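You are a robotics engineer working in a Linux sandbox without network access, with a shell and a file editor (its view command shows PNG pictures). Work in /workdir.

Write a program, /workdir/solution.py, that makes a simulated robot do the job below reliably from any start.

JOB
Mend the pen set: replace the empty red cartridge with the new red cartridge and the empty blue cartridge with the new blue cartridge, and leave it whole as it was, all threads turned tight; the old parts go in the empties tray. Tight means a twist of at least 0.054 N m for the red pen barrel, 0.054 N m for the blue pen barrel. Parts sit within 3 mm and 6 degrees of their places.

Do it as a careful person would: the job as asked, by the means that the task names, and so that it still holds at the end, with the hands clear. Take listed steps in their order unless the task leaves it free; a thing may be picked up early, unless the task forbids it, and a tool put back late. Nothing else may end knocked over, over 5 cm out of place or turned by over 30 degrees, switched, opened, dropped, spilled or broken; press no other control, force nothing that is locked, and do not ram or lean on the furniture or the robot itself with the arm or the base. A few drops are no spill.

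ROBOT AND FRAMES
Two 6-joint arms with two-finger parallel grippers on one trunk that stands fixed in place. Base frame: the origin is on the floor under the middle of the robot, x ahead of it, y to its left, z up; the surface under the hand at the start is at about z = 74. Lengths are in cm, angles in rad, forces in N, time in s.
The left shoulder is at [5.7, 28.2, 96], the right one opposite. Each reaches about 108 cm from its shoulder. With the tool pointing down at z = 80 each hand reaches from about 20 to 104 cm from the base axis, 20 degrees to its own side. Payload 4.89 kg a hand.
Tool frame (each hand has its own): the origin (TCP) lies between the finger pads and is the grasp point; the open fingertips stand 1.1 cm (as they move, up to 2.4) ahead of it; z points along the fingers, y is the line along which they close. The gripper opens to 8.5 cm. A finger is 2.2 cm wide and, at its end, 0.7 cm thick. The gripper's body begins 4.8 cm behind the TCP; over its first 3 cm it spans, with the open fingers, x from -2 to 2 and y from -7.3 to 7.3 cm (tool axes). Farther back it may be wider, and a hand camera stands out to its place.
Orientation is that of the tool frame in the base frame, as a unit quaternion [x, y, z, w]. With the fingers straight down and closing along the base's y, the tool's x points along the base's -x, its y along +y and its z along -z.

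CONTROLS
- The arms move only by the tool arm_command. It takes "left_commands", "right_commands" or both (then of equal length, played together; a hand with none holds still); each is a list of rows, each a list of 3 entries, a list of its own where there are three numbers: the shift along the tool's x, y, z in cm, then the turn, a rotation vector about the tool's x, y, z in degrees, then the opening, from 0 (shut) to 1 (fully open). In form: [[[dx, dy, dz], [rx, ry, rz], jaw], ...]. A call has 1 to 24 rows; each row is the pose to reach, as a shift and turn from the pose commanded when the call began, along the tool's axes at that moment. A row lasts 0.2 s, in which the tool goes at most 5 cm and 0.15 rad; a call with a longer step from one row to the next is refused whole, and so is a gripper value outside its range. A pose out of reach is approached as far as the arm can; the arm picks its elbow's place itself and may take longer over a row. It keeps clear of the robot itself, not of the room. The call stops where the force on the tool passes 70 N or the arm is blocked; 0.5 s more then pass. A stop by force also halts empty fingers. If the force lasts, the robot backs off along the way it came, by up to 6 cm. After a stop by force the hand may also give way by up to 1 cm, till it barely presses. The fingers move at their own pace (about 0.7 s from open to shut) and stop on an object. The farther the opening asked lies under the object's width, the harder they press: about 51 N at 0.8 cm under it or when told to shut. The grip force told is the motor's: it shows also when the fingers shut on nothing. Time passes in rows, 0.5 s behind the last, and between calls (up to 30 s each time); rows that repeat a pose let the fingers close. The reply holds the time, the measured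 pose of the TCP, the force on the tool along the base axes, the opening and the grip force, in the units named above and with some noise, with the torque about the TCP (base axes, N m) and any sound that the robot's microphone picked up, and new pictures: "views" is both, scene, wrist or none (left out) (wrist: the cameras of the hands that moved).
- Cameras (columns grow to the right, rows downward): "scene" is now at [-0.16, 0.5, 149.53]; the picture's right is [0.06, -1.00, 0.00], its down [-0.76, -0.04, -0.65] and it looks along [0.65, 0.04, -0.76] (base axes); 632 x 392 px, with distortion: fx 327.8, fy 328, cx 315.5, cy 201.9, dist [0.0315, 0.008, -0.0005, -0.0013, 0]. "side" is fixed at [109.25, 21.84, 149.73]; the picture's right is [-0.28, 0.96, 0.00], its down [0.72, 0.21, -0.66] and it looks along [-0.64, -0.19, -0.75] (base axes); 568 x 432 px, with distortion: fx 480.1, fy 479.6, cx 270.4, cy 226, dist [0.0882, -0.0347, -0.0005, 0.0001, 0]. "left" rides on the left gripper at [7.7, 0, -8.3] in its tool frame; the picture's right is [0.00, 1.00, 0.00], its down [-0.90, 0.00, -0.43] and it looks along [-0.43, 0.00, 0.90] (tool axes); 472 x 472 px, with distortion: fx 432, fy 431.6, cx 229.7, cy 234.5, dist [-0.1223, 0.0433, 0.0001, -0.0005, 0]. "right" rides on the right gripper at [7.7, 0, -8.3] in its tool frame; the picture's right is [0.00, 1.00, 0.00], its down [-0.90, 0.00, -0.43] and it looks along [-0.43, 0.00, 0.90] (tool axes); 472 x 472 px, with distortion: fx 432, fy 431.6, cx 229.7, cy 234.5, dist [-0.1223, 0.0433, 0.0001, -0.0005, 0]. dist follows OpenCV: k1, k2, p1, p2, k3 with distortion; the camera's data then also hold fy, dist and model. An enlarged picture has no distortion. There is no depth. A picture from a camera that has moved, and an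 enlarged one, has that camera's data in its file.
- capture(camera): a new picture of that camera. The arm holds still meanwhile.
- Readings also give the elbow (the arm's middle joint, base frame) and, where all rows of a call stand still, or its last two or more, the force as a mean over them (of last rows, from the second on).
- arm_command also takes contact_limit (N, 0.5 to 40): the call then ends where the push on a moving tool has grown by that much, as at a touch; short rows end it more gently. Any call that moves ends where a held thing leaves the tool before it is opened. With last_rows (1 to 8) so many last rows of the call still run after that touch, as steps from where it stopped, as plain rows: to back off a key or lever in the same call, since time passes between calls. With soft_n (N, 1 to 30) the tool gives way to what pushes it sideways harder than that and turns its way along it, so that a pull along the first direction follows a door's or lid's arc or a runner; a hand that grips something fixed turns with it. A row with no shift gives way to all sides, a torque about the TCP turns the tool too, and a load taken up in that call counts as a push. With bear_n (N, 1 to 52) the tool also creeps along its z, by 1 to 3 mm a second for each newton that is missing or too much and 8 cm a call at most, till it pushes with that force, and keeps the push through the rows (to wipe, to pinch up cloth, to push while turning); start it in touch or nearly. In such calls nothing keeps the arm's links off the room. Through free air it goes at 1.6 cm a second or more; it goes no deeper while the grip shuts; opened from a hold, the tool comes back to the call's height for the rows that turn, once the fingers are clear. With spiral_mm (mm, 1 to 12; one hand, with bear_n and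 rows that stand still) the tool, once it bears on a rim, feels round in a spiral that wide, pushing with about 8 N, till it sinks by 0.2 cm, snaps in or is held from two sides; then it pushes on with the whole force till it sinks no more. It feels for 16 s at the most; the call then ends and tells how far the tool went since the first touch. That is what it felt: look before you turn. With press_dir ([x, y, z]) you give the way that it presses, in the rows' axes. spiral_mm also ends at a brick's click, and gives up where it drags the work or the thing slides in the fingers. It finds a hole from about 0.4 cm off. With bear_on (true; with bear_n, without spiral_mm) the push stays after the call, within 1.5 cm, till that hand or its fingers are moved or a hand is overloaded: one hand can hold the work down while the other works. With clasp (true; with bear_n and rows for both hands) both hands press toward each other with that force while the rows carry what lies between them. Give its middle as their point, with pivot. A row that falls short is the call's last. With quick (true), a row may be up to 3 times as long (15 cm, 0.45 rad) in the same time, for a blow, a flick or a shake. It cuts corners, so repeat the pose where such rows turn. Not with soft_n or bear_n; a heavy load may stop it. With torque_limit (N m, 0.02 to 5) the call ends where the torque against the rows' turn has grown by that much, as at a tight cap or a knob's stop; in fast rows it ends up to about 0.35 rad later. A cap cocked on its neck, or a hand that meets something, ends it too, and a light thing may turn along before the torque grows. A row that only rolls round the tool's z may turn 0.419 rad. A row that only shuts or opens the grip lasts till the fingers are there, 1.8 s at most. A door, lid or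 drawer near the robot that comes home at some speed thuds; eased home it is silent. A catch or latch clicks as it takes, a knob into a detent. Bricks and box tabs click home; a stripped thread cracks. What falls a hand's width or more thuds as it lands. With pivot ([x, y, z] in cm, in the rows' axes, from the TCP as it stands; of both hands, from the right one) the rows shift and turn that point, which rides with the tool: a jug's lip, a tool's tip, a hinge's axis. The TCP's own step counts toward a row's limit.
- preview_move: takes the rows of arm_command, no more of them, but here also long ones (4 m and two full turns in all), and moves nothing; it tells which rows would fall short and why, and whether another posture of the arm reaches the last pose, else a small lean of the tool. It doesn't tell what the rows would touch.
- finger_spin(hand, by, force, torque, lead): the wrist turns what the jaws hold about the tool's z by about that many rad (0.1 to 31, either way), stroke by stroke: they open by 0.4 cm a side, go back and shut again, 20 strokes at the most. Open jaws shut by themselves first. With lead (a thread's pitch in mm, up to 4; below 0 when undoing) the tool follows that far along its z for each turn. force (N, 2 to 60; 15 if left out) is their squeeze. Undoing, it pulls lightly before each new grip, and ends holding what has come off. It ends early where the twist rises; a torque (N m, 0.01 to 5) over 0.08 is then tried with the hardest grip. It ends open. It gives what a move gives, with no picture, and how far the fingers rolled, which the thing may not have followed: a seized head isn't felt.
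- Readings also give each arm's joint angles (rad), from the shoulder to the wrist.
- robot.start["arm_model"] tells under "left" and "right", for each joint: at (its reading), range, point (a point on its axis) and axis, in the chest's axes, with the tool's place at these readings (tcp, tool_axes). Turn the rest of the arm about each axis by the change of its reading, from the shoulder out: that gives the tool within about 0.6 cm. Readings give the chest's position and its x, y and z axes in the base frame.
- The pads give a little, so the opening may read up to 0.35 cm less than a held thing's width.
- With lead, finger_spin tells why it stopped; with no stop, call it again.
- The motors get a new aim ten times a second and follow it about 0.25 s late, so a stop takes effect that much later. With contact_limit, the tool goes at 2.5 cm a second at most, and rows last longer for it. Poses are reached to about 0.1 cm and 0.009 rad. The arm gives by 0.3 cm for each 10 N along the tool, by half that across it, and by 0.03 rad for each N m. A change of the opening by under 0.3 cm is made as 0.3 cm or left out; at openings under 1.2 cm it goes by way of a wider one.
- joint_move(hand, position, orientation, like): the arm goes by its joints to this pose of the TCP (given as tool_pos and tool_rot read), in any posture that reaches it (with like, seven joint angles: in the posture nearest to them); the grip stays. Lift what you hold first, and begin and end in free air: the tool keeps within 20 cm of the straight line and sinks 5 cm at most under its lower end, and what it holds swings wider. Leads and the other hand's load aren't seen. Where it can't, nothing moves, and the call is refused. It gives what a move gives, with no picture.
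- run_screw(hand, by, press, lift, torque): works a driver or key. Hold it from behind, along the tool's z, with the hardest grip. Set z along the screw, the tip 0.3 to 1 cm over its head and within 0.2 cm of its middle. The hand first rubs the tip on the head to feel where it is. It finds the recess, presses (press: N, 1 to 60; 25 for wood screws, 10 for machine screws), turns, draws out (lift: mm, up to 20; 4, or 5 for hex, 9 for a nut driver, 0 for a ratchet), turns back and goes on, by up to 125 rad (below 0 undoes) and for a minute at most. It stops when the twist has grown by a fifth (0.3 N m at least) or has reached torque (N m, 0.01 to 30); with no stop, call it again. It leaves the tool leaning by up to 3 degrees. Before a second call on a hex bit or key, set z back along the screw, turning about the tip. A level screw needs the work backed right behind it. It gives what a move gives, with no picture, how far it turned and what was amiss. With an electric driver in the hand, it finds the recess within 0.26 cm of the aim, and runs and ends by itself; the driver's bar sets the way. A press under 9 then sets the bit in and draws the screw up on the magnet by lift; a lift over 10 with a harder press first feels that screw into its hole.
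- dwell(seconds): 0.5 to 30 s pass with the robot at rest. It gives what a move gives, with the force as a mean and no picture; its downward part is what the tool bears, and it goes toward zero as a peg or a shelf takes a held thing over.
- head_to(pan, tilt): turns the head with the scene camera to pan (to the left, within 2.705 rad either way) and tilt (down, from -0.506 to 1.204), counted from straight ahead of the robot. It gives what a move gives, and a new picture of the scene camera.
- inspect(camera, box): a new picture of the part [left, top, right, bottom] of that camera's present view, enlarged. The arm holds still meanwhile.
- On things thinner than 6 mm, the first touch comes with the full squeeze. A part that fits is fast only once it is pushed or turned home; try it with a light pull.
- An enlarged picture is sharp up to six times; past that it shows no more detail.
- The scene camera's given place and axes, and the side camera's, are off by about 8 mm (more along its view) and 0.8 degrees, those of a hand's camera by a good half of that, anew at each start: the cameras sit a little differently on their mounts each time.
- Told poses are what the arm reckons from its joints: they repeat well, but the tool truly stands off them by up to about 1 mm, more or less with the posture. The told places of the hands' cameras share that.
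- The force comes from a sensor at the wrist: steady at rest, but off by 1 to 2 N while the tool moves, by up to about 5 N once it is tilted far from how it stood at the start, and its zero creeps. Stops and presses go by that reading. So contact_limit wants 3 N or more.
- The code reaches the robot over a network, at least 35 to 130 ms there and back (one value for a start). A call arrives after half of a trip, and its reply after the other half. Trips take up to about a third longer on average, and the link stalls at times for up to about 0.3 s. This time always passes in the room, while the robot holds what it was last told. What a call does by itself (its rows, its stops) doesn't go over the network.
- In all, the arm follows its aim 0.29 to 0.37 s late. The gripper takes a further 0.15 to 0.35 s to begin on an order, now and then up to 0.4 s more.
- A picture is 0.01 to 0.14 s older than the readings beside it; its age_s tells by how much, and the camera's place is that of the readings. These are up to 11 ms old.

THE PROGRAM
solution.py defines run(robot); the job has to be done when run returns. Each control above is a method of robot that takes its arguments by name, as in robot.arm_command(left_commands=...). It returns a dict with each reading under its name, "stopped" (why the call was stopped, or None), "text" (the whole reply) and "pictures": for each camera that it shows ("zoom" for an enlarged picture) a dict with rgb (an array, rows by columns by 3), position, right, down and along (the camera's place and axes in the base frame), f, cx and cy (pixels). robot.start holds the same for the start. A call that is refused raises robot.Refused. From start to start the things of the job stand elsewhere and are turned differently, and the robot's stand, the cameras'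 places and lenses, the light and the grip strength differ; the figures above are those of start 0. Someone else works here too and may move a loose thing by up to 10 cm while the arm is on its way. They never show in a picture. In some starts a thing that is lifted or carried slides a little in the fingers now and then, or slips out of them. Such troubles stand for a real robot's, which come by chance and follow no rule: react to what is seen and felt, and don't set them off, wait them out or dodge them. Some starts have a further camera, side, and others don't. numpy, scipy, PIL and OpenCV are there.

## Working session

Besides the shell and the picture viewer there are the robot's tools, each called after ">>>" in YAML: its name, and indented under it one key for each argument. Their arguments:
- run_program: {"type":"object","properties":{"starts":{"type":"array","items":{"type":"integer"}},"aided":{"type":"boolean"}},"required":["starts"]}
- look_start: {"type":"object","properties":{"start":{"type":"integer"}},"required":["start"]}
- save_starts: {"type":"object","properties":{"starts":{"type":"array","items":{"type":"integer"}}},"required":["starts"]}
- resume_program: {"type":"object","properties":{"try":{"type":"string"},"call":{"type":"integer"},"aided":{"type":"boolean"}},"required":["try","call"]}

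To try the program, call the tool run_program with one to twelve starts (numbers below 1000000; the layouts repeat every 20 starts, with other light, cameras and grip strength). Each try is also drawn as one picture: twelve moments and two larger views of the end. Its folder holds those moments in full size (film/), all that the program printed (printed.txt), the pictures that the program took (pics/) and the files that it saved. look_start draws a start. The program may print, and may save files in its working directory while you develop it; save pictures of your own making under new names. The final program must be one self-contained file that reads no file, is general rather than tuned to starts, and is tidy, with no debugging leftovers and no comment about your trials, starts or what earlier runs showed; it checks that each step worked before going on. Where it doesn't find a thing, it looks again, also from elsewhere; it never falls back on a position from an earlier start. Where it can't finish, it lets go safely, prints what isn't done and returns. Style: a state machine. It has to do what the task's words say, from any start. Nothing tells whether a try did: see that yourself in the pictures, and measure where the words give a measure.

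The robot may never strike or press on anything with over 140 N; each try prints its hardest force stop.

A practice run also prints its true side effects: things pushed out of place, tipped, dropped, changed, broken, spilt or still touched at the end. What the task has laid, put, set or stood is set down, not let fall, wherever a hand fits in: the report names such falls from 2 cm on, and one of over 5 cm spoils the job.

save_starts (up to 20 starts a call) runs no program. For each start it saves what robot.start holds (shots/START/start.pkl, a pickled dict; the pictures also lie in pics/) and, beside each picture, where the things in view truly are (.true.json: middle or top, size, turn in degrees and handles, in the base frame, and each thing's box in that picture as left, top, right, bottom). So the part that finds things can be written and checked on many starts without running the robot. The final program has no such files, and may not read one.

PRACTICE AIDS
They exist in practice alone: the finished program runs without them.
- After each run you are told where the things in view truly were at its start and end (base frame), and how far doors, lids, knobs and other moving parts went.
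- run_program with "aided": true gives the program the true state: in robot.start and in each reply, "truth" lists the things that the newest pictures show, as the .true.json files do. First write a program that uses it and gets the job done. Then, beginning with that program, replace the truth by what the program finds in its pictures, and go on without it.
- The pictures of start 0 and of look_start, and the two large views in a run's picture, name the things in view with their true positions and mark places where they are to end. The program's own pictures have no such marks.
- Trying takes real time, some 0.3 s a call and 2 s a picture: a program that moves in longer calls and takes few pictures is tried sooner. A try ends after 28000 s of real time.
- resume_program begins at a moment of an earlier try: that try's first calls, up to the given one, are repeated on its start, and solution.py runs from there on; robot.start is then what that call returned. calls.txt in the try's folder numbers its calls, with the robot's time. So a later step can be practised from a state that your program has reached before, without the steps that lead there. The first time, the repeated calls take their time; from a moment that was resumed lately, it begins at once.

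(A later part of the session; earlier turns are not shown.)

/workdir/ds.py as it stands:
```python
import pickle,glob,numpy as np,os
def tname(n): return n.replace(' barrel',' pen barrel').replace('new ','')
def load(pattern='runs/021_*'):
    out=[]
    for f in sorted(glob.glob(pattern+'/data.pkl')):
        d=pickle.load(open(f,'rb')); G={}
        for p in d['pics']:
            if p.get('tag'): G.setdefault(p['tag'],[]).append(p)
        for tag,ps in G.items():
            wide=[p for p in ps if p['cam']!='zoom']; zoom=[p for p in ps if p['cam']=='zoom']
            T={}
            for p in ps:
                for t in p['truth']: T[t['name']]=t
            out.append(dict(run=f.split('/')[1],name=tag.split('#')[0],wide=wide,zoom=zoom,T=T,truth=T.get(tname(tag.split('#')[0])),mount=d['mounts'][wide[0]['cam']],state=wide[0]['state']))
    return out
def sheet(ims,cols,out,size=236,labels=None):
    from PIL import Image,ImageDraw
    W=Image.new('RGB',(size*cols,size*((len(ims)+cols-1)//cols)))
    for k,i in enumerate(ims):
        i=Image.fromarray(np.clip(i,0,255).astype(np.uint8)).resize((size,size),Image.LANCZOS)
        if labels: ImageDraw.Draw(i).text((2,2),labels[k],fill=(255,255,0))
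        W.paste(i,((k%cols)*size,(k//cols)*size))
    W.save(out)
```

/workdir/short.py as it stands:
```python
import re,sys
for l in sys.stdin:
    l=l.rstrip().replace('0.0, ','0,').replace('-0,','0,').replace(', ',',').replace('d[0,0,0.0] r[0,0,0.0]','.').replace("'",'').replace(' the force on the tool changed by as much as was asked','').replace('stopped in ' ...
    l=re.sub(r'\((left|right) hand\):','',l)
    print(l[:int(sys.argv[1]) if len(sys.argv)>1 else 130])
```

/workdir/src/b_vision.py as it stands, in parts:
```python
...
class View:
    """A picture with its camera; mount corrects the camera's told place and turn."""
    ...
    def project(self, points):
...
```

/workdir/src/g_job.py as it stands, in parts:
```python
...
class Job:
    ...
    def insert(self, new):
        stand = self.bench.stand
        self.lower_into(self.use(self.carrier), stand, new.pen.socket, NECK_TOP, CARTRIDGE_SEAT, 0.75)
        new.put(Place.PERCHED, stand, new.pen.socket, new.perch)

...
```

```bash
cd /workdir && for s in 3 19 16 7 12; do echo "--- $s"; grep -E "^!!|DROP|FIND|== (RECOVER|SET)" runs/022_start$s/log.txt | python3 short.py 150 | uniq | head -$([ $s = 3 ] && echo 7 || echo 22); done
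```

```text
--- 3
   DROP empty red cartridge at row 4
!! Slipped the empty red cartridge slipped from the fingers
== RECOVER empty red cartridge (call 80,t 161,real 219)
   FIND empty red cartridge reach 15.0 fit 0.73 mid [70.71  7.59 77.37] slope 178 way -71 (1s) TRUE ([70.7,7.5,76.7],0,94)
   FIND empty red cartridge reach 5.0 fit 1.58 mid [70.7   7.6  76.76] slope 1 way 136 (1s) TRUE ([70.7,7.5,76.7],0,110)
!! Setback there is no room for the hand
== RECOVER empty red cartridge (call 112,t 206,real 272)
--- 19
   DROP new red cartridge at row 0
!! Slipped the new red cartridge slipped from the fingers
== RECOVER new red cartridge (call 101,t 199,real 256)
   FIND new red cartridge reach 15.0 fit 1.84 mid [ 67.1  -24.29  75.16] slope 90 way -51 (1s) TRUE ([67.1,-24.3,75.2],90,112)
   FIND new red cartridge reach 5.0 fit 1.96 mid [ 67.12 -24.26  75.16] slope 90 way -51 (1s) TRUE ([67.1,-24.3,75.2],90,126)
== SET_DOWN new red cartridge (call 134,t 252,real 320)
== RECOVER new red cartridge (call 138,t 261,real 333)
   FIND new red cartridge reach 15.0 fit 1.85 mid [ 64.47 -18.74  75.16] slope 90 way -0 (1s) TRUE ([64.5,-18.7,75.2],90,147)
   FIND new red cartridge reach 5.0 fit 1.95 mid [ 64.47 -18.74  75.16] slope 90 way 1 (1s) TRUE ([64.5,-18.7,75.2],90,160)
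== SET_DOWN new red cartridge (call 169,t 313,real 391)
== RECOVER new red cartridge (call 173,t 324,real 406)
   FIND new red cartridge reach 15.0 fit 1.52 mid [ 64.36 -18.79  76.76] slope 0 way 142 (1s) TRUE ([64.4,-18.8,76.7],0,182)
   FIND new red cartridge reach 5.0 fit 1.52 mid [ 64.38 -18.79  76.8 ] slope 2 way 178 (1s) TRUE ([64.4,-18.8,76.7],0,195)
   DROP empty blue cartridge at row 0
!! Slipped the empty blue cartridge slipped from the fingers
== RECOVER empty blue cartridge (call 336,t 634,real 848)
   FIND empty blue cartridge reach 15.0 fit 0.71 mid [ 75.63 -12.39  79.53] slope 173 way 45 (1s) TRUE ([75.5,-12.6,82.9],3,348)
   FIND empty blue cartridge reach 5.0 fit 0.74 mid [ 75.31 -12.49  79.36] slope 15 way 6 (1s) TRUE ([75.5,-12.6,82.9],3,362)
   FIND empty blue cartridge reach 25.0 fit 0.86 mid [ 76.17 -27.4   78.02] slope 143 way 155 (2s) TRUE ([75.5,-12.6,82.9],3,372)
   FIND empty blue cartridge reach 5.0 fit 1.49 mid [ 76.41 -27.49  78.51] slope 175 way 99 (1s) TRUE ([75.5,-12.6,82.9],3,386)
!! Setback the empty blue cartridge met something on its way down
!! AttributeError NoneType object has no attribute name
--- 16
   DROP red barrel at row 3
!! Slipped the red barrel slipped from the fingers
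== RECOVER red barrel (call 51,t 106,real 125)
   FIND red barrel reach 15.0 fit 1.53 mid [69.65  7.39 79.27] slope 1 way 139 (1s) TRUE ([69.7,7.3,79.2],0,65)
   FIND red barrel reach 5.0 fit 1.70 mid [69.68  7.41 79.34] slope 0 way 75 (1s) TRUE ([69.7,7.3,79.2],0,81)
   DROP empty red cartridge at row 2
!! Slipped the empty red cartridge slipped from the fingers
== RECOVER empty red cartridge (call 119,t 209,real 253)
   FIND empty red cartridge reach 15.0 fit 0.72 mid [67.35 -6.77 79.63] slope 17 way -71 (1s) TRUE ([65.9,-3.2,78.9],0,133)
   FIND empty red cartridge reach 5.0 fit 0.77 mid [67.6  -6.99 80.08] slope 171 way 63 (1s) TRUE ([65.9,-3.2,78.9],0,147)
   FIND empty red cartridge reach 25.0 fit 0.68 mid [67.51 -7.33 80.14] slope 172 way -64 (2s) TRUE ([65.9,-3.2,78.9],0,157)
   FIND empty red cartridge reach 5.0 fit 0.78 mid [67.77 -7.2  79.86] slope 10 way 180 (2s) TRUE ([65.9,-3.2,78.9],0,171)
!! error OpenCV(4.12.0) /io/opencv/modules/imgproc/src/imgwarp.cpp:1713: error: (-215:Assertion failed) dst.cols < SHRT_MAX && dst.rows < SHRT_MAX && 
--- 7
   DROP new red cartridge at row 0
!! Slipped the new red cartridge slipped from the fingers
== RECOVER new red cartridge (call 98,t 193,real 247)
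   FIND new red cartridge reach 15.0 fit 1.20 mid [ 66.87 -20.99  77.12] slope 2 way 119 (1s) TRUE ([66.8,-21.0,77.1],0,109)
   FIND new red cartridge reach 5.0 fit 1.25 mid [ 66.85 -21.    77.2 ] slope 2 way 130 (1s) TRUE ([66.8,-21.0,77.1],0,123)
   DROP new blue cartridge at row 0
!! Slipped the new blue cartridge slipped from the fingers
== RECOVER new blue cartridge (call 284,t 539,real 757)
   FIND new blue cartridge reach 15.0 fit 1.24 mid [ 71.46 -12.11  78.36] slope 2 way 78 (1s) TRUE ([71.4,-12.2,78.4],0,298)
   FIND new blue cartridge reach 5.0 fit 1.37 mid [ 71.49 -12.12  78.5 ] slope 2 way 107 (1s) TRUE ([71.4,-12.2,78.4],0,314)
   DROP blue barrel at row 4
!! Slipped the blue barrel slipped from the fingers
== RECOVER blue barrel (call 358,t 663,real 893)
   FIND blue barrel reach 15.0 fit 1.49 mid [72.5   7.68 80.57] slope 1 way 117 (1s) TRUE ([72.5,7.6,80.6],0,369)
   FIND blue barrel reach 5.0 fit 1.52 mid [72.48  7.68 80.61] slope 1 way 61 (1s) TRUE ([72.5,7.6,80.6],0,383)
--- 12
   DROP new red cartridge at row 1
!! Slipped the new red cartridge slipped from the fingers
== RECOVER new red cartridge (call 98,t 202,real 251)
   FIND new red cartridge reach 15.0 fit 1.23 mid [ 71.5  -30.78  77.21] slope 12 way -146 (1s) TRUE ([71.5,-30.8,77.1],11,109)
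   FIND new red cartridge reach 5.0 fit 1.25 mid [ 71.44 -30.88  77.23] slope 8 way -159 (1s) TRUE ([71.5,-30.8,77.1],11,123)
!! Setback the new red cartridge did not go into its place
== SET_DOWN new red cartridge (call 141,t 282,real 364)
== RECOVER new red cartridge (call 146,t 293,real 379)
   FIND new red cartridge reach 15.0 fit 1.52 mid [65.6  -4.17 76.81] slope 0 way 42 (1s) TRUE ([65.7,-4.2,76.7],0,155)
   FIND new red cartridge reach 5.0 fit 1.54 mid [65.65 -4.19 76.86] slope 2 way -180 (1s) TRUE ([65.7,-4.2,76.7],0,168)
!! Setback the new red cartridge did not go into its place
== SET_DOWN new red cartridge (call 184,t 370,real 468)
== RECOVER new red cartridge (call 189,t 381,real 484)
   FIND new red cartridge reach 15.0 fit 1.52 mid [65.41 -4.58 76.81] slope 0 way 65 (1s) TRUE ([65.5,-4.6,76.7],0,198)
   FIND new red cartridge reach 5.0 fit 1.54 mid [65.46 -4.59 76.83] slope 2 way 175 (1s) TRUE ([65.5,-4.6,76.7],0,211)
   DROP red barrel at row 2
!! Slipped the red barrel slipped from the fingers
== RECOVER red barrel (call 256,t 518,real 665)
   FIND red barrel reach 15.0 fit 1.69 mid [78.12  6.28 78.55] slope 0 way -95 (1s) TRUE ([78.1,6.2,78.4],0,271)
   FIND red barrel reach 5.0 fit 1.78 mid [78.07  6.27 78.55] slope 1 way 161 (1s) TRUE ([78.1,6.2,78.4],0,289)
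== RECOVER blue barrel (call 427,t 860,real 1106)
   FIND blue barrel reach 15.0 fit 1.38 mid [ 65.3  -12.29  78.45] slope 0 way 69 (1s) TRUE ([65.4,-12.4,78.4],0,437)
```

```bash
cd /workdir && cat > /tmp/x.py <<'EOF'
import sys; sys.path.insert(0,'/workdir')
from t_find import *
ims=[];L=[]
for d in load('runs/022_*'):
    if 'empty' not in d['name'] or (d['run'].endswith('start3') and len([l for l in L if 'start3' in l])): continue
    t=d['truth']; c=np.array(t['centre'])
    W=[p for p in d['wide']]
    vs=[View(p['pic'],d['mount']) for p in W[1:5]]+[View(p['pic'],d['mount']) for p in d['zoom'][:4]]
    for v in vs:
        if v.focal[0]<500:
            x,y=v.project(c).astype(int); im=np.pad(v.image,((60,60),(60,60),(0,0)))[y:y+120,x:x+120]
        else: im=v.image
        ims.append(im); L.append(d['run'][4:])
sheet(ims,8,'v/m.png',230,L)
EOF
python3 /tmp/x.py
for f in runs/0{18,19,20,21,22}_*/log.txt; do awk -v f=${f:5:12} '/^== /{on=($2=="INSERT")} on&&/contact_limit|spiral/{ s=$0; sub(/.*-> /,"",s); sub(/ Tz.*/,"",s); printf "%s%s", (/contact_limit/? "\n" f " " $3 " ":" | "), s} ' $f; done | python3 short.py 170; grep -h spiral runs/022_start1/log.txt | head -3 | cut -c100-700
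```

```text
018_start0/l R [60.9,9.2,84.99] F[0.2,-0.9,0.3] | [60.83,9.09,84.61] F[-0.55,-1.04,7.56]
018_start0/l R [60.64,0.82,84.82] F[1.1,-0.6,-1.0] | [60.64,0.72,84.5] F[0.08,-1.34,7.79]
020_start18/ R [62.41,-1.11,84.99] F[0.2,0.9,0.0] | [62.49,-1.03,84.56] F[-0.77,-0.21,7.49]
020_start18/ R [66.27,-8.69,84.77] F[0.2,0.1,-0.3] | [66.25,-8.8,84.44] F[-0.39,0.13,7.43]
020_start8/l R [68.9,15.43,85.08] F[-1.5,-2.9,0.6] | [68.88,15.28,84.67] F[-0.99,-0.94,7.23]
020_start8/l R [68.89,7.04,85.12] F[-0.9,-1.1,0.2] | [68.9,6.9,84.97] F[-1.04,-1.94,7.44] | [68.84,7.02,84.65] F[-1.45,-0.68,7.37]
022_start0/l R [60.99,9.14,85.13] F[-0.1,-0.3,-0.7] | [60.94,9.04,84.72] F[0.66,-0.3,7.46]
022_start1/l R [62.0,1.64,85.23] F[-0.5,-0.4,0.4] | [61.96,1.53,85.11] F[-1.12,-0.78,7.92] | [61.94,1.48,85.08] F[-0.94,0.1,7.85]
022_start1/l R [62.0,1.62,85.21] F[-0.6,-0.6,0.3] | [61.97,1.53,84.98] F[-0.83,-1.0,7.79] | [61.96,1.47,84.95] F[-1.48,0.36,7.75]
022_start1/l R [62.0,1.64,85.19] F[0,-1.9,0.3] | [61.97,1.49,84.73] F[-0.68,-0.72,7.55]
022_start1/l R [60.82,-6.65,85.08] F[0.1,-0.6,-1.4] | [60.75,-6.74,84.51] F[-0.35,-0.76,7.73]
022_start12/ R [77.89,-3.98,85.2] F[0.3,-1.0,-0.8] | [77.85,-4.09,85.06] F[-0.69,-0.48,6.95] | [77.82,-4.13,85.02] F[0.22,0.14,7.14]
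022_start12/ R [77.91,-4.01,85.14] F[1.4,-0.1,-1.1] | [77.85,-4.12,85.02] F[0.76,-0.58,6.97] | [77.87,-3.95,85.0] F[-0.54,-0.03,7.06]
022_start12/ R [77.97,-4.0,85.15] F[1.9,-0.3,-0.9] | [77.87,-4.1,85.03] F[2.58,-0.55,7.42] | [77.82,-4.13,84.72] F[0.3,-0.13,7.17]
022_start12/ R [77.48,-12.4,84.98] F[1.9,-0.5,-0.6] | [77.47,-12.31,84.6] F[0.81,-0.54,7.14]
022_start19/ R [74.96,-4.18,84.97] F[0.4,0.1,-0.8] | [74.91,-4.24,84.6] F[0.22,-0.23,7.82]
022_start3/l L [78.94,9.58,84.96] F[1.1,-1.5,-1.2] | [78.98,9.52,84.57] F[-0.1,-2.09,7.13]
022_start6/l R [67.31,8.49,84.99] F[0.1,1.1,0.0] | [67.24,8.44,84.54] F[-0.02,0.51,7.22]
022_start7/l R [72.11,4.81,85.02] F[0,-0.4,0.2] | [72.14,4.95,84.64] F[-0.19,-0.49,7.98]
022_start7/l R [71.94,-3.58,85.18] F[0.6,-0.5,-0.5] | [71.83,-3.68,84.69] F[0.49,-1.03,7.9]
3, 85.11] F[-1.12, -0.78, 7.92] Tz-0.01 w0.71/53  STOP stopped in row 4 (right hand): it sank and bears again, or is held from two sides; the commanded pose is now t the right tool went since the first touch: [-0.05, -0.11, -0.07] | stopped in row 4 (right hand): it sank and bears again, or is held from two sides; the commanded pose is now the measured one
8, 85.08] F[-0.94, 0.1, 7.85] Tz-0.02 w0.71/53  STOP stopped in row 4 (right hand): it sank and bears again, or is held from two sides; the commanded pose is now t the right tool went since the first touch: [-0.02, -0.07, -0.03] | stopped in row 4 (right hand): it sank and bears again, or is held from two sides; the commanded pose is now the measured one
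3, 84.98] F[-0.83, -1.0, 7.79] Tz-0.01 w0.71/52  STOP stopped in row 4 (right hand): it sank and bears again, or is held from two sides; the commanded pose is now t the right tool went since the first touch: [-0.04, -0.13, -0.08] | stopped in row 4 (right hand): it sank and bears again, or is held from two sides; the commanded pose is now the measured oneawk: fatal: cannot open file `runs/019_*/log.txt' for reading: No such file or directory
```

View /workdir/v/m.png

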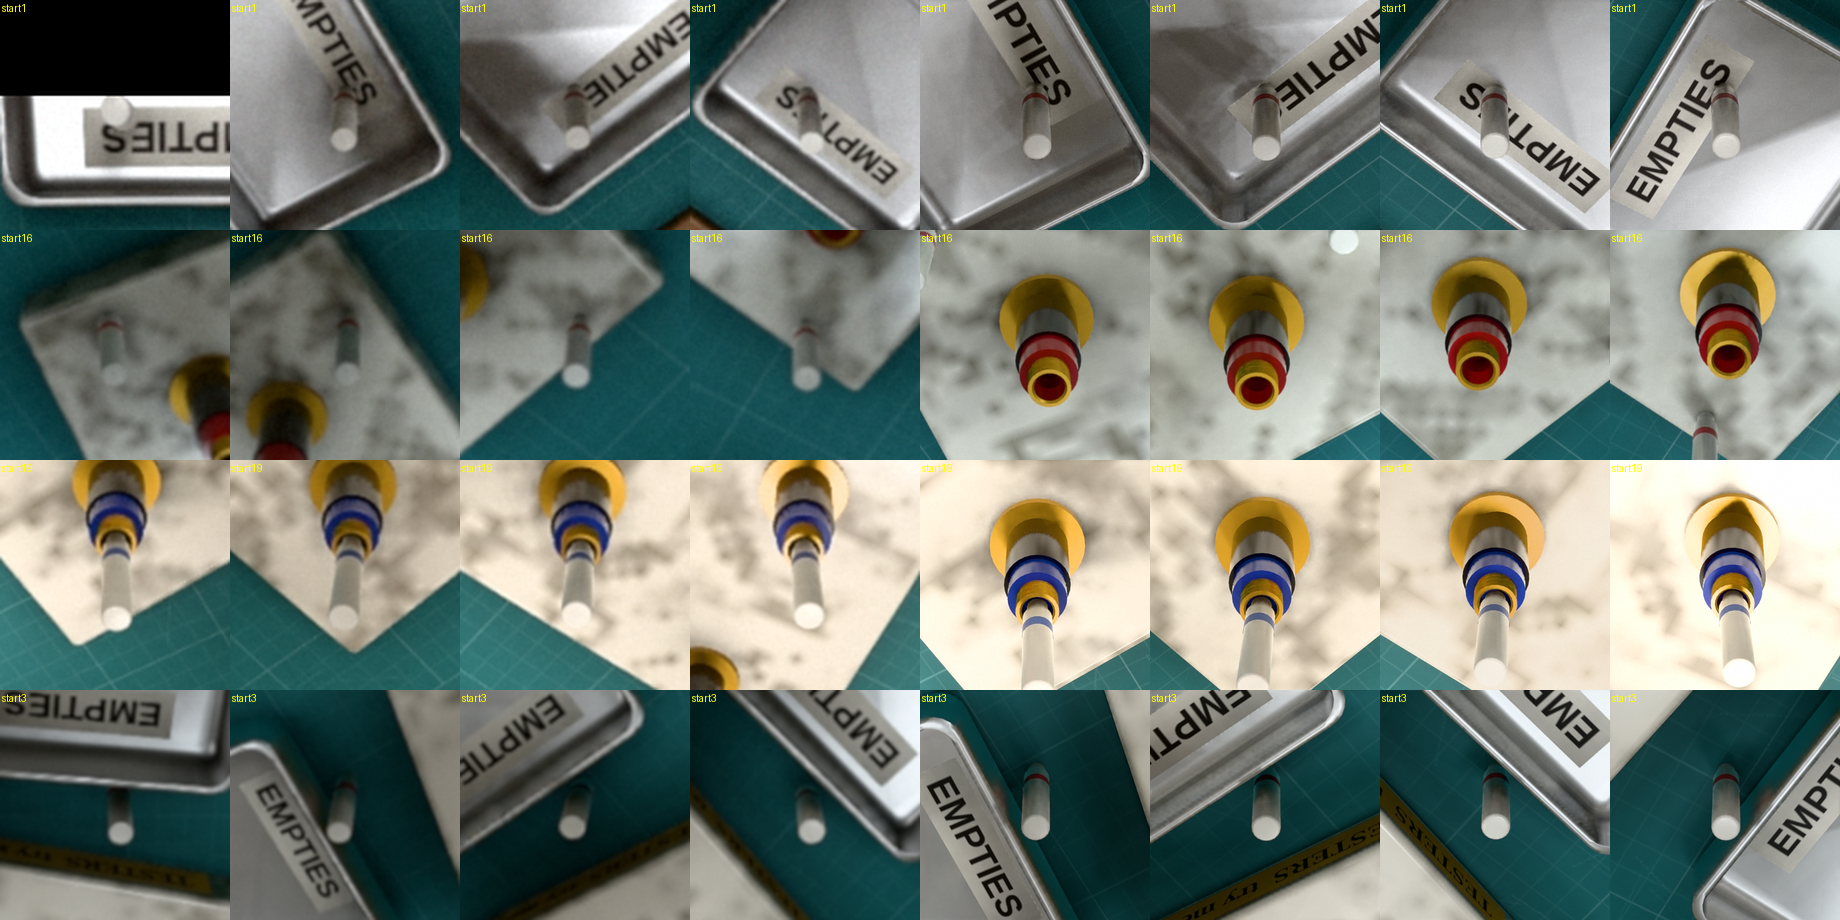

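```bash
cd /workdir; ls; wc -l src/*; cat src/a_head.py src/b_vision.py
```

```text
__pycache__
build.sh
cal0.py
cal1.py
dev.py
ds.py
exp1.py
exp2.py
g1.py
h_drops.py
h_slips.py
lib0.py
log.txt
m1.py
mont.py
pics
reach.py
runs
short.py
shots
solution.py
src
src_bak1
src_bak2
st1.py
start0
t2.py
t_cal.py
t_coarse.py
t_find.py
t_fl.py
t_grasp.py
t_mat.py
t_post.py
t_show.py
tab.py
v
vis0.py
  110 src/a_head.py
  302 src/b_vision.py
   59 src/c_parts.py
  248 src/d_arm.py
  120 src/e_bench.py
  124 src/f_find.py
  544 src/g_job.py
 1507 total
"""Mend a two-pen desk set: swap both ink cartridges and screw the barrels back on.

For each pen, red first, the barrel is unscrewed and stood on a peg of the rest, the
empty cartridge is pulled while the other hand holds the stand down and is laid in the
tray, the new one is pushed home, and the barrel is screwed tight again.

Lengths are in cm, angles in rad, forces in N; positions are in the base frame.
"""
from collections import Counter
from contextlib import suppress
from copy import copy
from dataclasses import dataclass, replace
from enum import Enum, auto
from functools import lru_cache
from itertools import product
from typing import NamedTuple

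import cv2
import numpy as np
from scipy.ndimage import gaussian_filter1d
from scipy.optimize import least_squares
from scipy.spatial.transform import Rotation

# Heights.
TABLE = 74.0
MAT_TOP = TABLE + 0.8
STAND_TOP = MAT_TOP + 2.25
FLANGE_TOP = MAT_TOP + 2.55     # the gold ring round the foot of each pen
NECK_TOP = MAT_TOP + 6.5        # the threaded neck of a nib section
THREAD_START = MAT_TOP + 6.1    # a barrel's foot, resting loose on its thread
BARREL_SEAT = MAT_TOP + 5.8     # a barrel's foot, screwed home
CARTRIDGE_SEAT = MAT_TOP + 5.3  # a cartridge's nose, pushed home
HOLDER_TOP = MAT_TOP + 1.7
HOLE_FLOOR = MAT_TOP + 0.4
REST_TOP = MAT_TOP + 0.8
PEG_TOP = MAT_TOP + 2.8
TRAY_FLOOR = MAT_TOP + 0.4
TRAY_RIM = MAT_TOP + 2.5
LEAFLET_TOP = MAT_TOP + 26.0
LOOKOUT = MAT_TOP + 18.0        # the TCP's height for a look at what lies below
HIGHEST_CARRY = MAT_TOP + 19.0  # the TCP's height as it takes a barrel over a pen

# Sizes; places on a block are counted along and across it from its middle.
PEN_OFFSET = 4.2
FLANGE_RADIUS = 1.385
FLANGE_THICKNESS = 0.2
CARTRIDGE_RADIUS, CARTRIDGE_LENGTH = 0.365, 3.8
CARTRIDGE_PROFILE = ((0.0, 0.35, 0.75, CARTRIDGE_LENGTH), (0.26, 0.26, 0.365, 0.365))
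BARREL_PROFILE = ((0.0, 4.0, 6.3, 7.25), (0.775, 0.775, 0.69, 0.45))
TRAY_WALL = 0.45
PEGS = ((-3.0, 0.0), (3.0, 0.0))
HOLES = tuple(product((-4.0, 0.0, 4.0), (-2.2, 2.2)))
LEAFLET_FOOT = 15.0             # the leaflet leans back from this far behind the mat's middle
LEAFLET_SLOPE = 1.9
TABLE_END = 48.0                # farther than this beside the mat's middle, furniture may stand
THREAD_LEAD = 0.1 / (2 * np.pi)

# The arms and hands.
ARM_LENGTH = 81.7               # upper arm and forearm together
ARM_OFFSET = 13.3               # the wrist stands this far beside their plane
WRIST_LINK = 10.0
HAND_LENGTH = 24.2              # from the wrist to the TCP
EASY_STRETCH, MOST_STRETCH = 0.99, 1.03     # shares of the arm's length, at the highest carry
FULL_OPENING = 8.5
FINGERTIP = 2.4                 # shut fingertips stand this far ahead of the TCP
FINGER_HALF_WIDTH = 1.1
PLAY = 1.0                      # the fingers' opening beyond a part's width, in tight places
GIVE = 0.03                     # cm that the arm yields along the tool for each N
WRIST_SWING = 2.9               # the wrist's roll is used this far either way
MOST_TIP = 0.85                 # the hand leans this far at the most
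MOST_ROWS = 24

# Forces and twists (N m).
TOUCH = 4.0
HOLD_DOWN = 35.0
FIRMEST_PUSH = 48.0
TIGHT = 0.1

MOST_STROKES = 8
MOST_TRIES = 10


class Setback(Exception):
    """A step did not work out; it may be tried again."""


class Slipped(Setback):
    """The part that was being carried has left the fingers."""


def heading(angle):
    return np.array([np.cos(angle), np.sin(angle)])


def bearing(vector):
    return np.arctan2(vector[1], vector[0])


def wrapped(angle, period=2 * np.pi):
    return (angle + period / 2) % period - period / 2


def unit(vectors):
    return vectors / (np.linalg.norm(vectors, axis=-1, keepdims=True) + 1e-9)


def ramp(value, zero, one):
    return np.clip((value - zero) / (one - zero), 0.0, 1.0)


# ---------------------------------------------------------------- pictures

class View:
    """A picture with its camera; mount corrects the camera's told place and turn."""

    def __init__(self, picture, mount=np.zeros(6)):
        self.image = picture["rgb"].astype(np.float32)
        axes = np.array([picture["right"], picture["down"], picture["along"]], float).T
        self.told_axes = Rotation.from_matrix(axes).as_matrix()
        self.told_position = np.array(picture["position"], float)
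        self.focal = np.array([picture["f"], picture.get("fy", picture["f"])])
        self.middle = np.array([picture["cx"], picture["cy"]])
        self.distortion = np.array(picture.get("dist", np.zeros(5)), float)
        self.remount(mount)

    def remount(self, mount):
        self.position = self.told_position + self.told_axes @ mount[:3]
        self.axes = self.told_axes @ Rotation.from_rotvec(mount[3:]).as_matrix()

    def rays(self, points):
        """Directions to the points, in the camera's axes."""
        return (np.asarray(points, float) - self.position) @ self.axes

    def project(self, points):
        rays = self.rays(points)
        depth = np.maximum(rays[..., 2], 1e-3)
        x, y = rays[..., 0] / depth, rays[..., 1] / depth
        k1, k2, p1, p2, k3 = self.distortion
        r2 = np.minimum(x * x + y * y, 2.0)
        gain = 1 + r2 * (k1 + r2 * (k2 + r2 * k3))
        bent = np.stack([x * gain + 2 * p1 * x * y + p2 * (r2 + 2 * x * x),
                         y * gain + 2 * p2 * x * y + p1 * (r2 + 2 * y * y)], -1)
        return bent * self.focal + self.middle

    def sample(self, points, image=None):
        """The picture's values where a 2-D array of points shows; NaN outside it."""
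        pixels = np.clip(self.project(points), -1e4, 1e4).astype(np.float32)
        return cv2.remap(self.image if image is None else image, pixels, None,
                         cv2.INTER_LINEAR, borderValue=(np.nan,) * 4)


def at_height(xy, z):
    return np.concatenate([xy, np.broadcast_to(z, xy.shape[:-1])[..., None]], -1)


def square_grid(centre, half, step):
    offsets = step * np.arange(-round(half / step), round(half / step) + 1)
    return np.stack(np.meshgrid(offsets, offsets, indexing="ij"), -1) + centre


def teal(rgb):
    """How much a colour is the mat's, from 0 to 1."""
    r, g, b = np.moveaxis(rgb, -1, 0)
    return ramp((np.minimum(g, b) - r) / (g + 15), 0.15, 0.3) * ramp(b / (g + 5), 1.35, 1.2)


def warmth(rgb):
    return (rgb[..., 0] - rgb[..., 2]) / (rgb[..., 0] + rgb[..., 2] + 20)


def gold(rgb):
    return (rgb[..., :2].mean(-1) - rgb[..., 2]) / (rgb.mean(-1) + 20)


def ink(rgb, colour):
    """How purely red or blue a colour is; wood, gold and teal come out near 0."""
    r, g, b = np.moveaxis(rgb, -1, 0)
    if colour == "red":
        return (r - np.maximum(g, b) - 1.5 * np.maximum(g - b, 0)) / (r + 25)
    return (b - np.maximum(g, r) - 0.3 * np.maximum(g - r, 0)) / (b + 25)


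def strongest_edges(signal, margin):
    """For each row, the index of its steepest rise and the same to a fraction."""
    slope = gaussian_filter1d(np.nan_to_num(signal), 2.0, axis=1, order=1)
    index = margin + np.argmax(slope[:, margin:-margin], axis=1)
    before, peak, after = (slope[np.arange(len(slope)), index + k] for k in (-1, 0, 1))
    bend = np.minimum(before - 2 * peak + after, -1e-6)
    return index, index + np.clip(0.5 * (before - after) / bend, -1, 1)


def beside(samples, index, offsets):
    """The mean colour of each row at these offsets from its index."""
    return samples[np.arange(len(samples))[:, None], index[:, None] + offsets].mean(1)


# ---------------------------------------------------------------- blocks on the mat

@dataclass(eq=False)
class Block:
    """A flat, oblong thing; yaw is the heading of its long side."""
    name: str
    length: float
    width: float
    top: float
    wooden: bool = False
    on_mat: bool = True
    centre: np.ndarray = None
    yaw: float = np.pi / 2

    def put(self, centre, yaw):
        self.centre = np.array(centre, float)
        self.yaw += wrapped(yaw - self.yaw, np.pi)

    @property
    def axes(self):
        return np.array([heading(self.yaw), heading(self.yaw + np.pi / 2)])

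    def point(self, spot):
        return self.centre + np.asarray(spot, float) @ self.axes

    def spot(self, xy):
        return (xy - self.centre) @ self.axes.T

    def covers(self, xy, margin=0.0):
        half = np.array([self.length, self.width]) / 2 + margin
        return (np.abs(self.spot(xy)) <= half).all(-1)


def find_mat(view, mat):
    """Place the mat on the largest teal patch ahead of the robot, if it has its size."""
    step = 0.5
    grid = square_grid(np.array([70.0, 0.0]), 60.0, step)
    mask = (teal(np.nan_to_num(view.sample(at_height(grid, MAT_TOP)))) > 0.5) & (grid[..., 0] < 110)
    count, labels, stats, _ = cv2.connectedComponentsWithStats(mask.astype(np.uint8))
    if count < 2:
        return False
    patch = grid[labels == 1 + np.argmax(stats[1:, cv2.CC_STAT_AREA])]
    centre, sides, angle = cv2.minAreaRect(patch.astype(np.float32))
    if abs(max(sides) - mat.length) > 7 or abs(min(sides) - mat.width) > 7:
        return False
    mat.put(centre, np.radians(angle + (90 if sides[0] < sides[1] else 0)))
    return True


def match_block(view, block, around, reach, mat, others):
    """Place a block roughly: where its shape is filled with its tint and ringed by mat."""
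    step = 0.5
    grid = square_grid(around, reach + block.length / 2 + 3, step)
    rgb = view.sample(at_height(grid, (block.top + MAT_TOP) / 2))
    tint = ramp(warmth(rgb), 0.03, 0.12) if block.wooden else ramp(warmth(rgb), 0.24, 0.16)
    ground = np.nan_to_num(teal(rgb), nan=0.5).astype(np.float32)
    body = np.nan_to_num((1 - teal(rgb)) * tint, nan=0.5).astype(np.float32)
    taken = np.any([~mat.covers(grid)] + [other.covers(grid, 0.7) for other in others], 0)
    body[taken], ground[taken] = 0.0, 0.7
    cells = square_grid(np.zeros(2), block.length / 2 + 5, step)
    near = np.linalg.norm(grid - around, axis=-1) <= reach
    best = (1.4, None, None)
    for yaw in np.radians(np.arange(0, 180, 4)):
        shape = Block("", block.length, block.width, block.top, centre=np.zeros(2), yaw=yaw)
        inside = shape.covers(cells)
        ring = shape.covers(cells, 2.0) & ~shape.covers(cells, 0.5)
        score = near * sum(cv2.filter2D(image, -1, (kernel / kernel.sum()).astype(np.float32))
                           for image, kernel in ((body, inside), (ground, ring)))
        peak = np.unravel_index(np.argmax(score), score.shape)
        if score[peak] > best[0]:
            best = (score[peak], grid[peak], yaw)
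    if best[1] is not None:
        block.put(*best[1:])
    return best[1] is not None


def find_stand(view, stand, mat):
    """Place the stand roughly, by its pens; its yaw heads from the blue to the red one."""
    grid = square_grid(mat.centre, mat.length / 2, 0.5)
    grid = grid[None, mat.covers(grid, -2.5)]
    feet = []
    for colour in ("red", "blue"):
        column = np.mean([ramp(ink(np.nan_to_num(view.sample(at_height(grid, z))), colour), 0, 0.4)
                          for z in BARREL_SEAT + np.linspace(0.5, 7.0, 10)], 0)
        if column.max() < 0.4:
            return False
        feet.append(grid[column > 0.93 * column.max()].mean(0))
    if abs(np.linalg.norm(feet[0] - feet[1]) - 2 * PEN_OFFSET) > 2.5:
        return False
    stand.centre, stand.yaw = np.mean(feet, 0), bearing(feet[0] - feet[1])
    return True


def outline_edges(view, block, window):
    """Points along a block's outline, their normals, and how far out the teal begins or ends."""
    spots, normals = [], []
    half = np.array([block.length, block.width]) / 2
    for axis, sign in product((0, 1), (-1, 1)):
        for along in np.arange(0.9 - half[1 - axis], half[1 - axis] - 0.8, 0.25):
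            spots.append(np.roll([sign * half[axis], along], axis))
            normals.append(np.roll([sign, 0], axis))
    points, normals = block.point(spots), np.array(normals) @ block.axes
    side_shows = ((view.position[:2] - points) * normals).sum(1) > 0
    floor, outward = (MAT_TOP, 1) if block.on_mat else (TABLE, -1)
    height = np.where(side_shows, floor, block.top)
    step, margin = 0.03, 10
    offsets = step * np.arange(-round(window / step) - margin, round(window / step) + margin + 1)
    lines = points[:, None] + offsets[:, None] * normals[:, None]
    rgb = view.sample(at_height(lines, height[:, None]))
    index, fine = strongest_edges(outward * (teal(rgb) + (rgb @ [-2, 1, 1]) / 200), margin)
    gap = outward * np.arange(5, margin)
    found = (np.isfinite(rgb).all((1, 2)) & (teal(beside(rgb, index, gap)) > 0.7)
             & (teal(beside(rgb, index, -gap)) < 0.5))
    return points[found], normals[found], offsets[0] + step * fine[found]


def fit_outline(view, block):
    """Refine a block's place by three of its sides, or the mat's by one; keep it where that fails."""
    trial = replace(block)
    for window in (1.5, 0.8, 0.4):
        points, normals, offsets = outline_edges(view, trial, window)
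        if len(points) < 25:
            return False
        arms = points - trial.centre
        effect = np.c_[normals, arms[:, 0] * normals[:, 1] - arms[:, 1] * normals[:, 0],
                       np.ones(len(points))]
        fit = least_squares(lambda x: np.r_[effect @ x - offsets, x * (0.02, 0.02, 0.5, 1.5)], np.zeros(4),
                            loss="cauchy", f_scale=window / 5)
        trial.put(trial.centre + fit.x[:2], trial.yaw + fit.x[2])
    close = np.abs(fit.fun[:-4]) < 0.15
    sides = np.round(normals[close] @ trial.axes.T)
    seen = [np.sum(sides[:, axis] == sign) >= 5 for axis, sign in product((0, 1), (-1, 1))]
    if sum(seen) < (3 if block.on_mat else 1) or abs(fit.x[3]) > 0.4:
        return False
    block.put(trial.centre, trial.yaw)
    return True


# ---------------------------------------------------------------- the pens' flanges

def flange_edges(view, centre, window):
    """Rays, in the camera's axes, to where a flange's gold meets the marble."""
    step, margin = 0.02, 10
    count = round(window / step) + margin
    radii = FLANGE_RADIUS + step * np.arange(-count, count + 1)
    spokes = heading(np.linspace(0, 2 * np.pi, 90, endpoint=False)).T
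    rgb = view.sample(at_height(centre + radii[:, None] * spokes[:, None], FLANGE_TOP))
    index, fine = strongest_edges(rgb @ [-0.5, -0.5, 1], margin)
    inner, outer = beside(rgb, index, np.arange(-8, -4)), beside(rgb, index, np.arange(5, 10))
    found = (np.isfinite(rgb).all((1, 2)) & (gold(inner) > gold(outer) + 0.12)
             & (inner[:, 1] > 0.55 * inner[:, 0]) & (np.abs(gold(outer)) < 0.33)
             & (outer[:, 0] < 1.25 * outer[:, 1]) & (outer.mean(1) > 50))
    edges = centre + (radii[0] + step * fine)[:, None] * spokes
    return view.rays(at_height(edges[found], FLANGE_TOP))


def flange_misses(view, rays, centre):
    """By how much each ray passes outside a flange that stands at centre."""
    directions = rays @ view.axes.T
    slopes, start = directions[:, :2] / directions[:, 2:], view.position[:2] - centre
    nearest = -(slopes @ start) / np.maximum((slopes ** 2).sum(1), 1e-9)
    top = FLANGE_TOP - view.position[2]
    drop = np.clip(nearest, top - FLANGE_THICKNESS, top)
    return np.linalg.norm(start + slopes * drop[:, None], axis=1) - FLANGE_RADIUS


def fit_flange(view, centre):
    """The middle of the flange near centre and the rays to its edge, or None."""
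    for window in (0.35, 0.25, 0.15):
        rays = flange_edges(view, centre, window)
        if len(rays) < 25:
            return None
        fit = least_squares(lambda xy: flange_misses(view, rays, xy), centre,
                            loss="cauchy", f_scale=window / 6)
        centre = fit.x
    return (centre, rays) if np.sum(np.abs(fit.fun) < 0.05) >= 25 else None


def fit_stand(view, stand, socket):
    """Refine the stand's place by its outline, then the pen at socket by its flange."""
    outlined = fit_outline(view, stand)
    near, far = fit_flange(view, stand.point(socket)), fit_flange(view, stand.point(-socket))
    if near and far and abs(np.linalg.norm(near[0] - far[0]) - 2 * PEN_OFFSET) < 0.2:
        stand.put(stand.centre, bearing(near[0] - far[0]))
    elif not (outlined and near and np.linalg.norm(near[0] - stand.point(socket)) < 0.35):
        return outlined
    stand.put(near[0] - socket @ stand.axes, stand.yaw)
    return True


def solve_mount(sightings):
    """A hand camera's mounting error from (view, side, middle, rays) of both flanges."""
    middles = [np.mean([middle for _, s, middle, _ in sightings if s == side], 0)
               for side in (1, -1)]

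    def misses(x):
        parts = []
        for view, side, _, rays in sightings:
            view.remount(x[:6])
            parts.append(flange_misses(view, rays, x[6:8] if side > 0 else x[8:10]))
        return np.concatenate(parts)

    def priors(x):
        spacing = np.linalg.norm(x[6:8] - x[8:10]) - 2 * PEN_OFFSET
        return np.r_[x[:3] / (0.4, 0.4, 0.8), x[3:6] / 0.008, spacing / 0.005]

    x = np.r_[np.zeros(6), middles[0], middles[1]]
    weights = 1.0
    for _ in range(4):
        x = least_squares(lambda x: np.r_[misses(x) * weights / 0.08, priors(x)], x,
                          x_scale="jac", max_nfev=8).x
        errors = np.abs(misses(x))
        weights = 1 / np.hypot(1, errors / max(0.03, 3 * np.median(errors)))
    return x[:6], np.median(errors)
```

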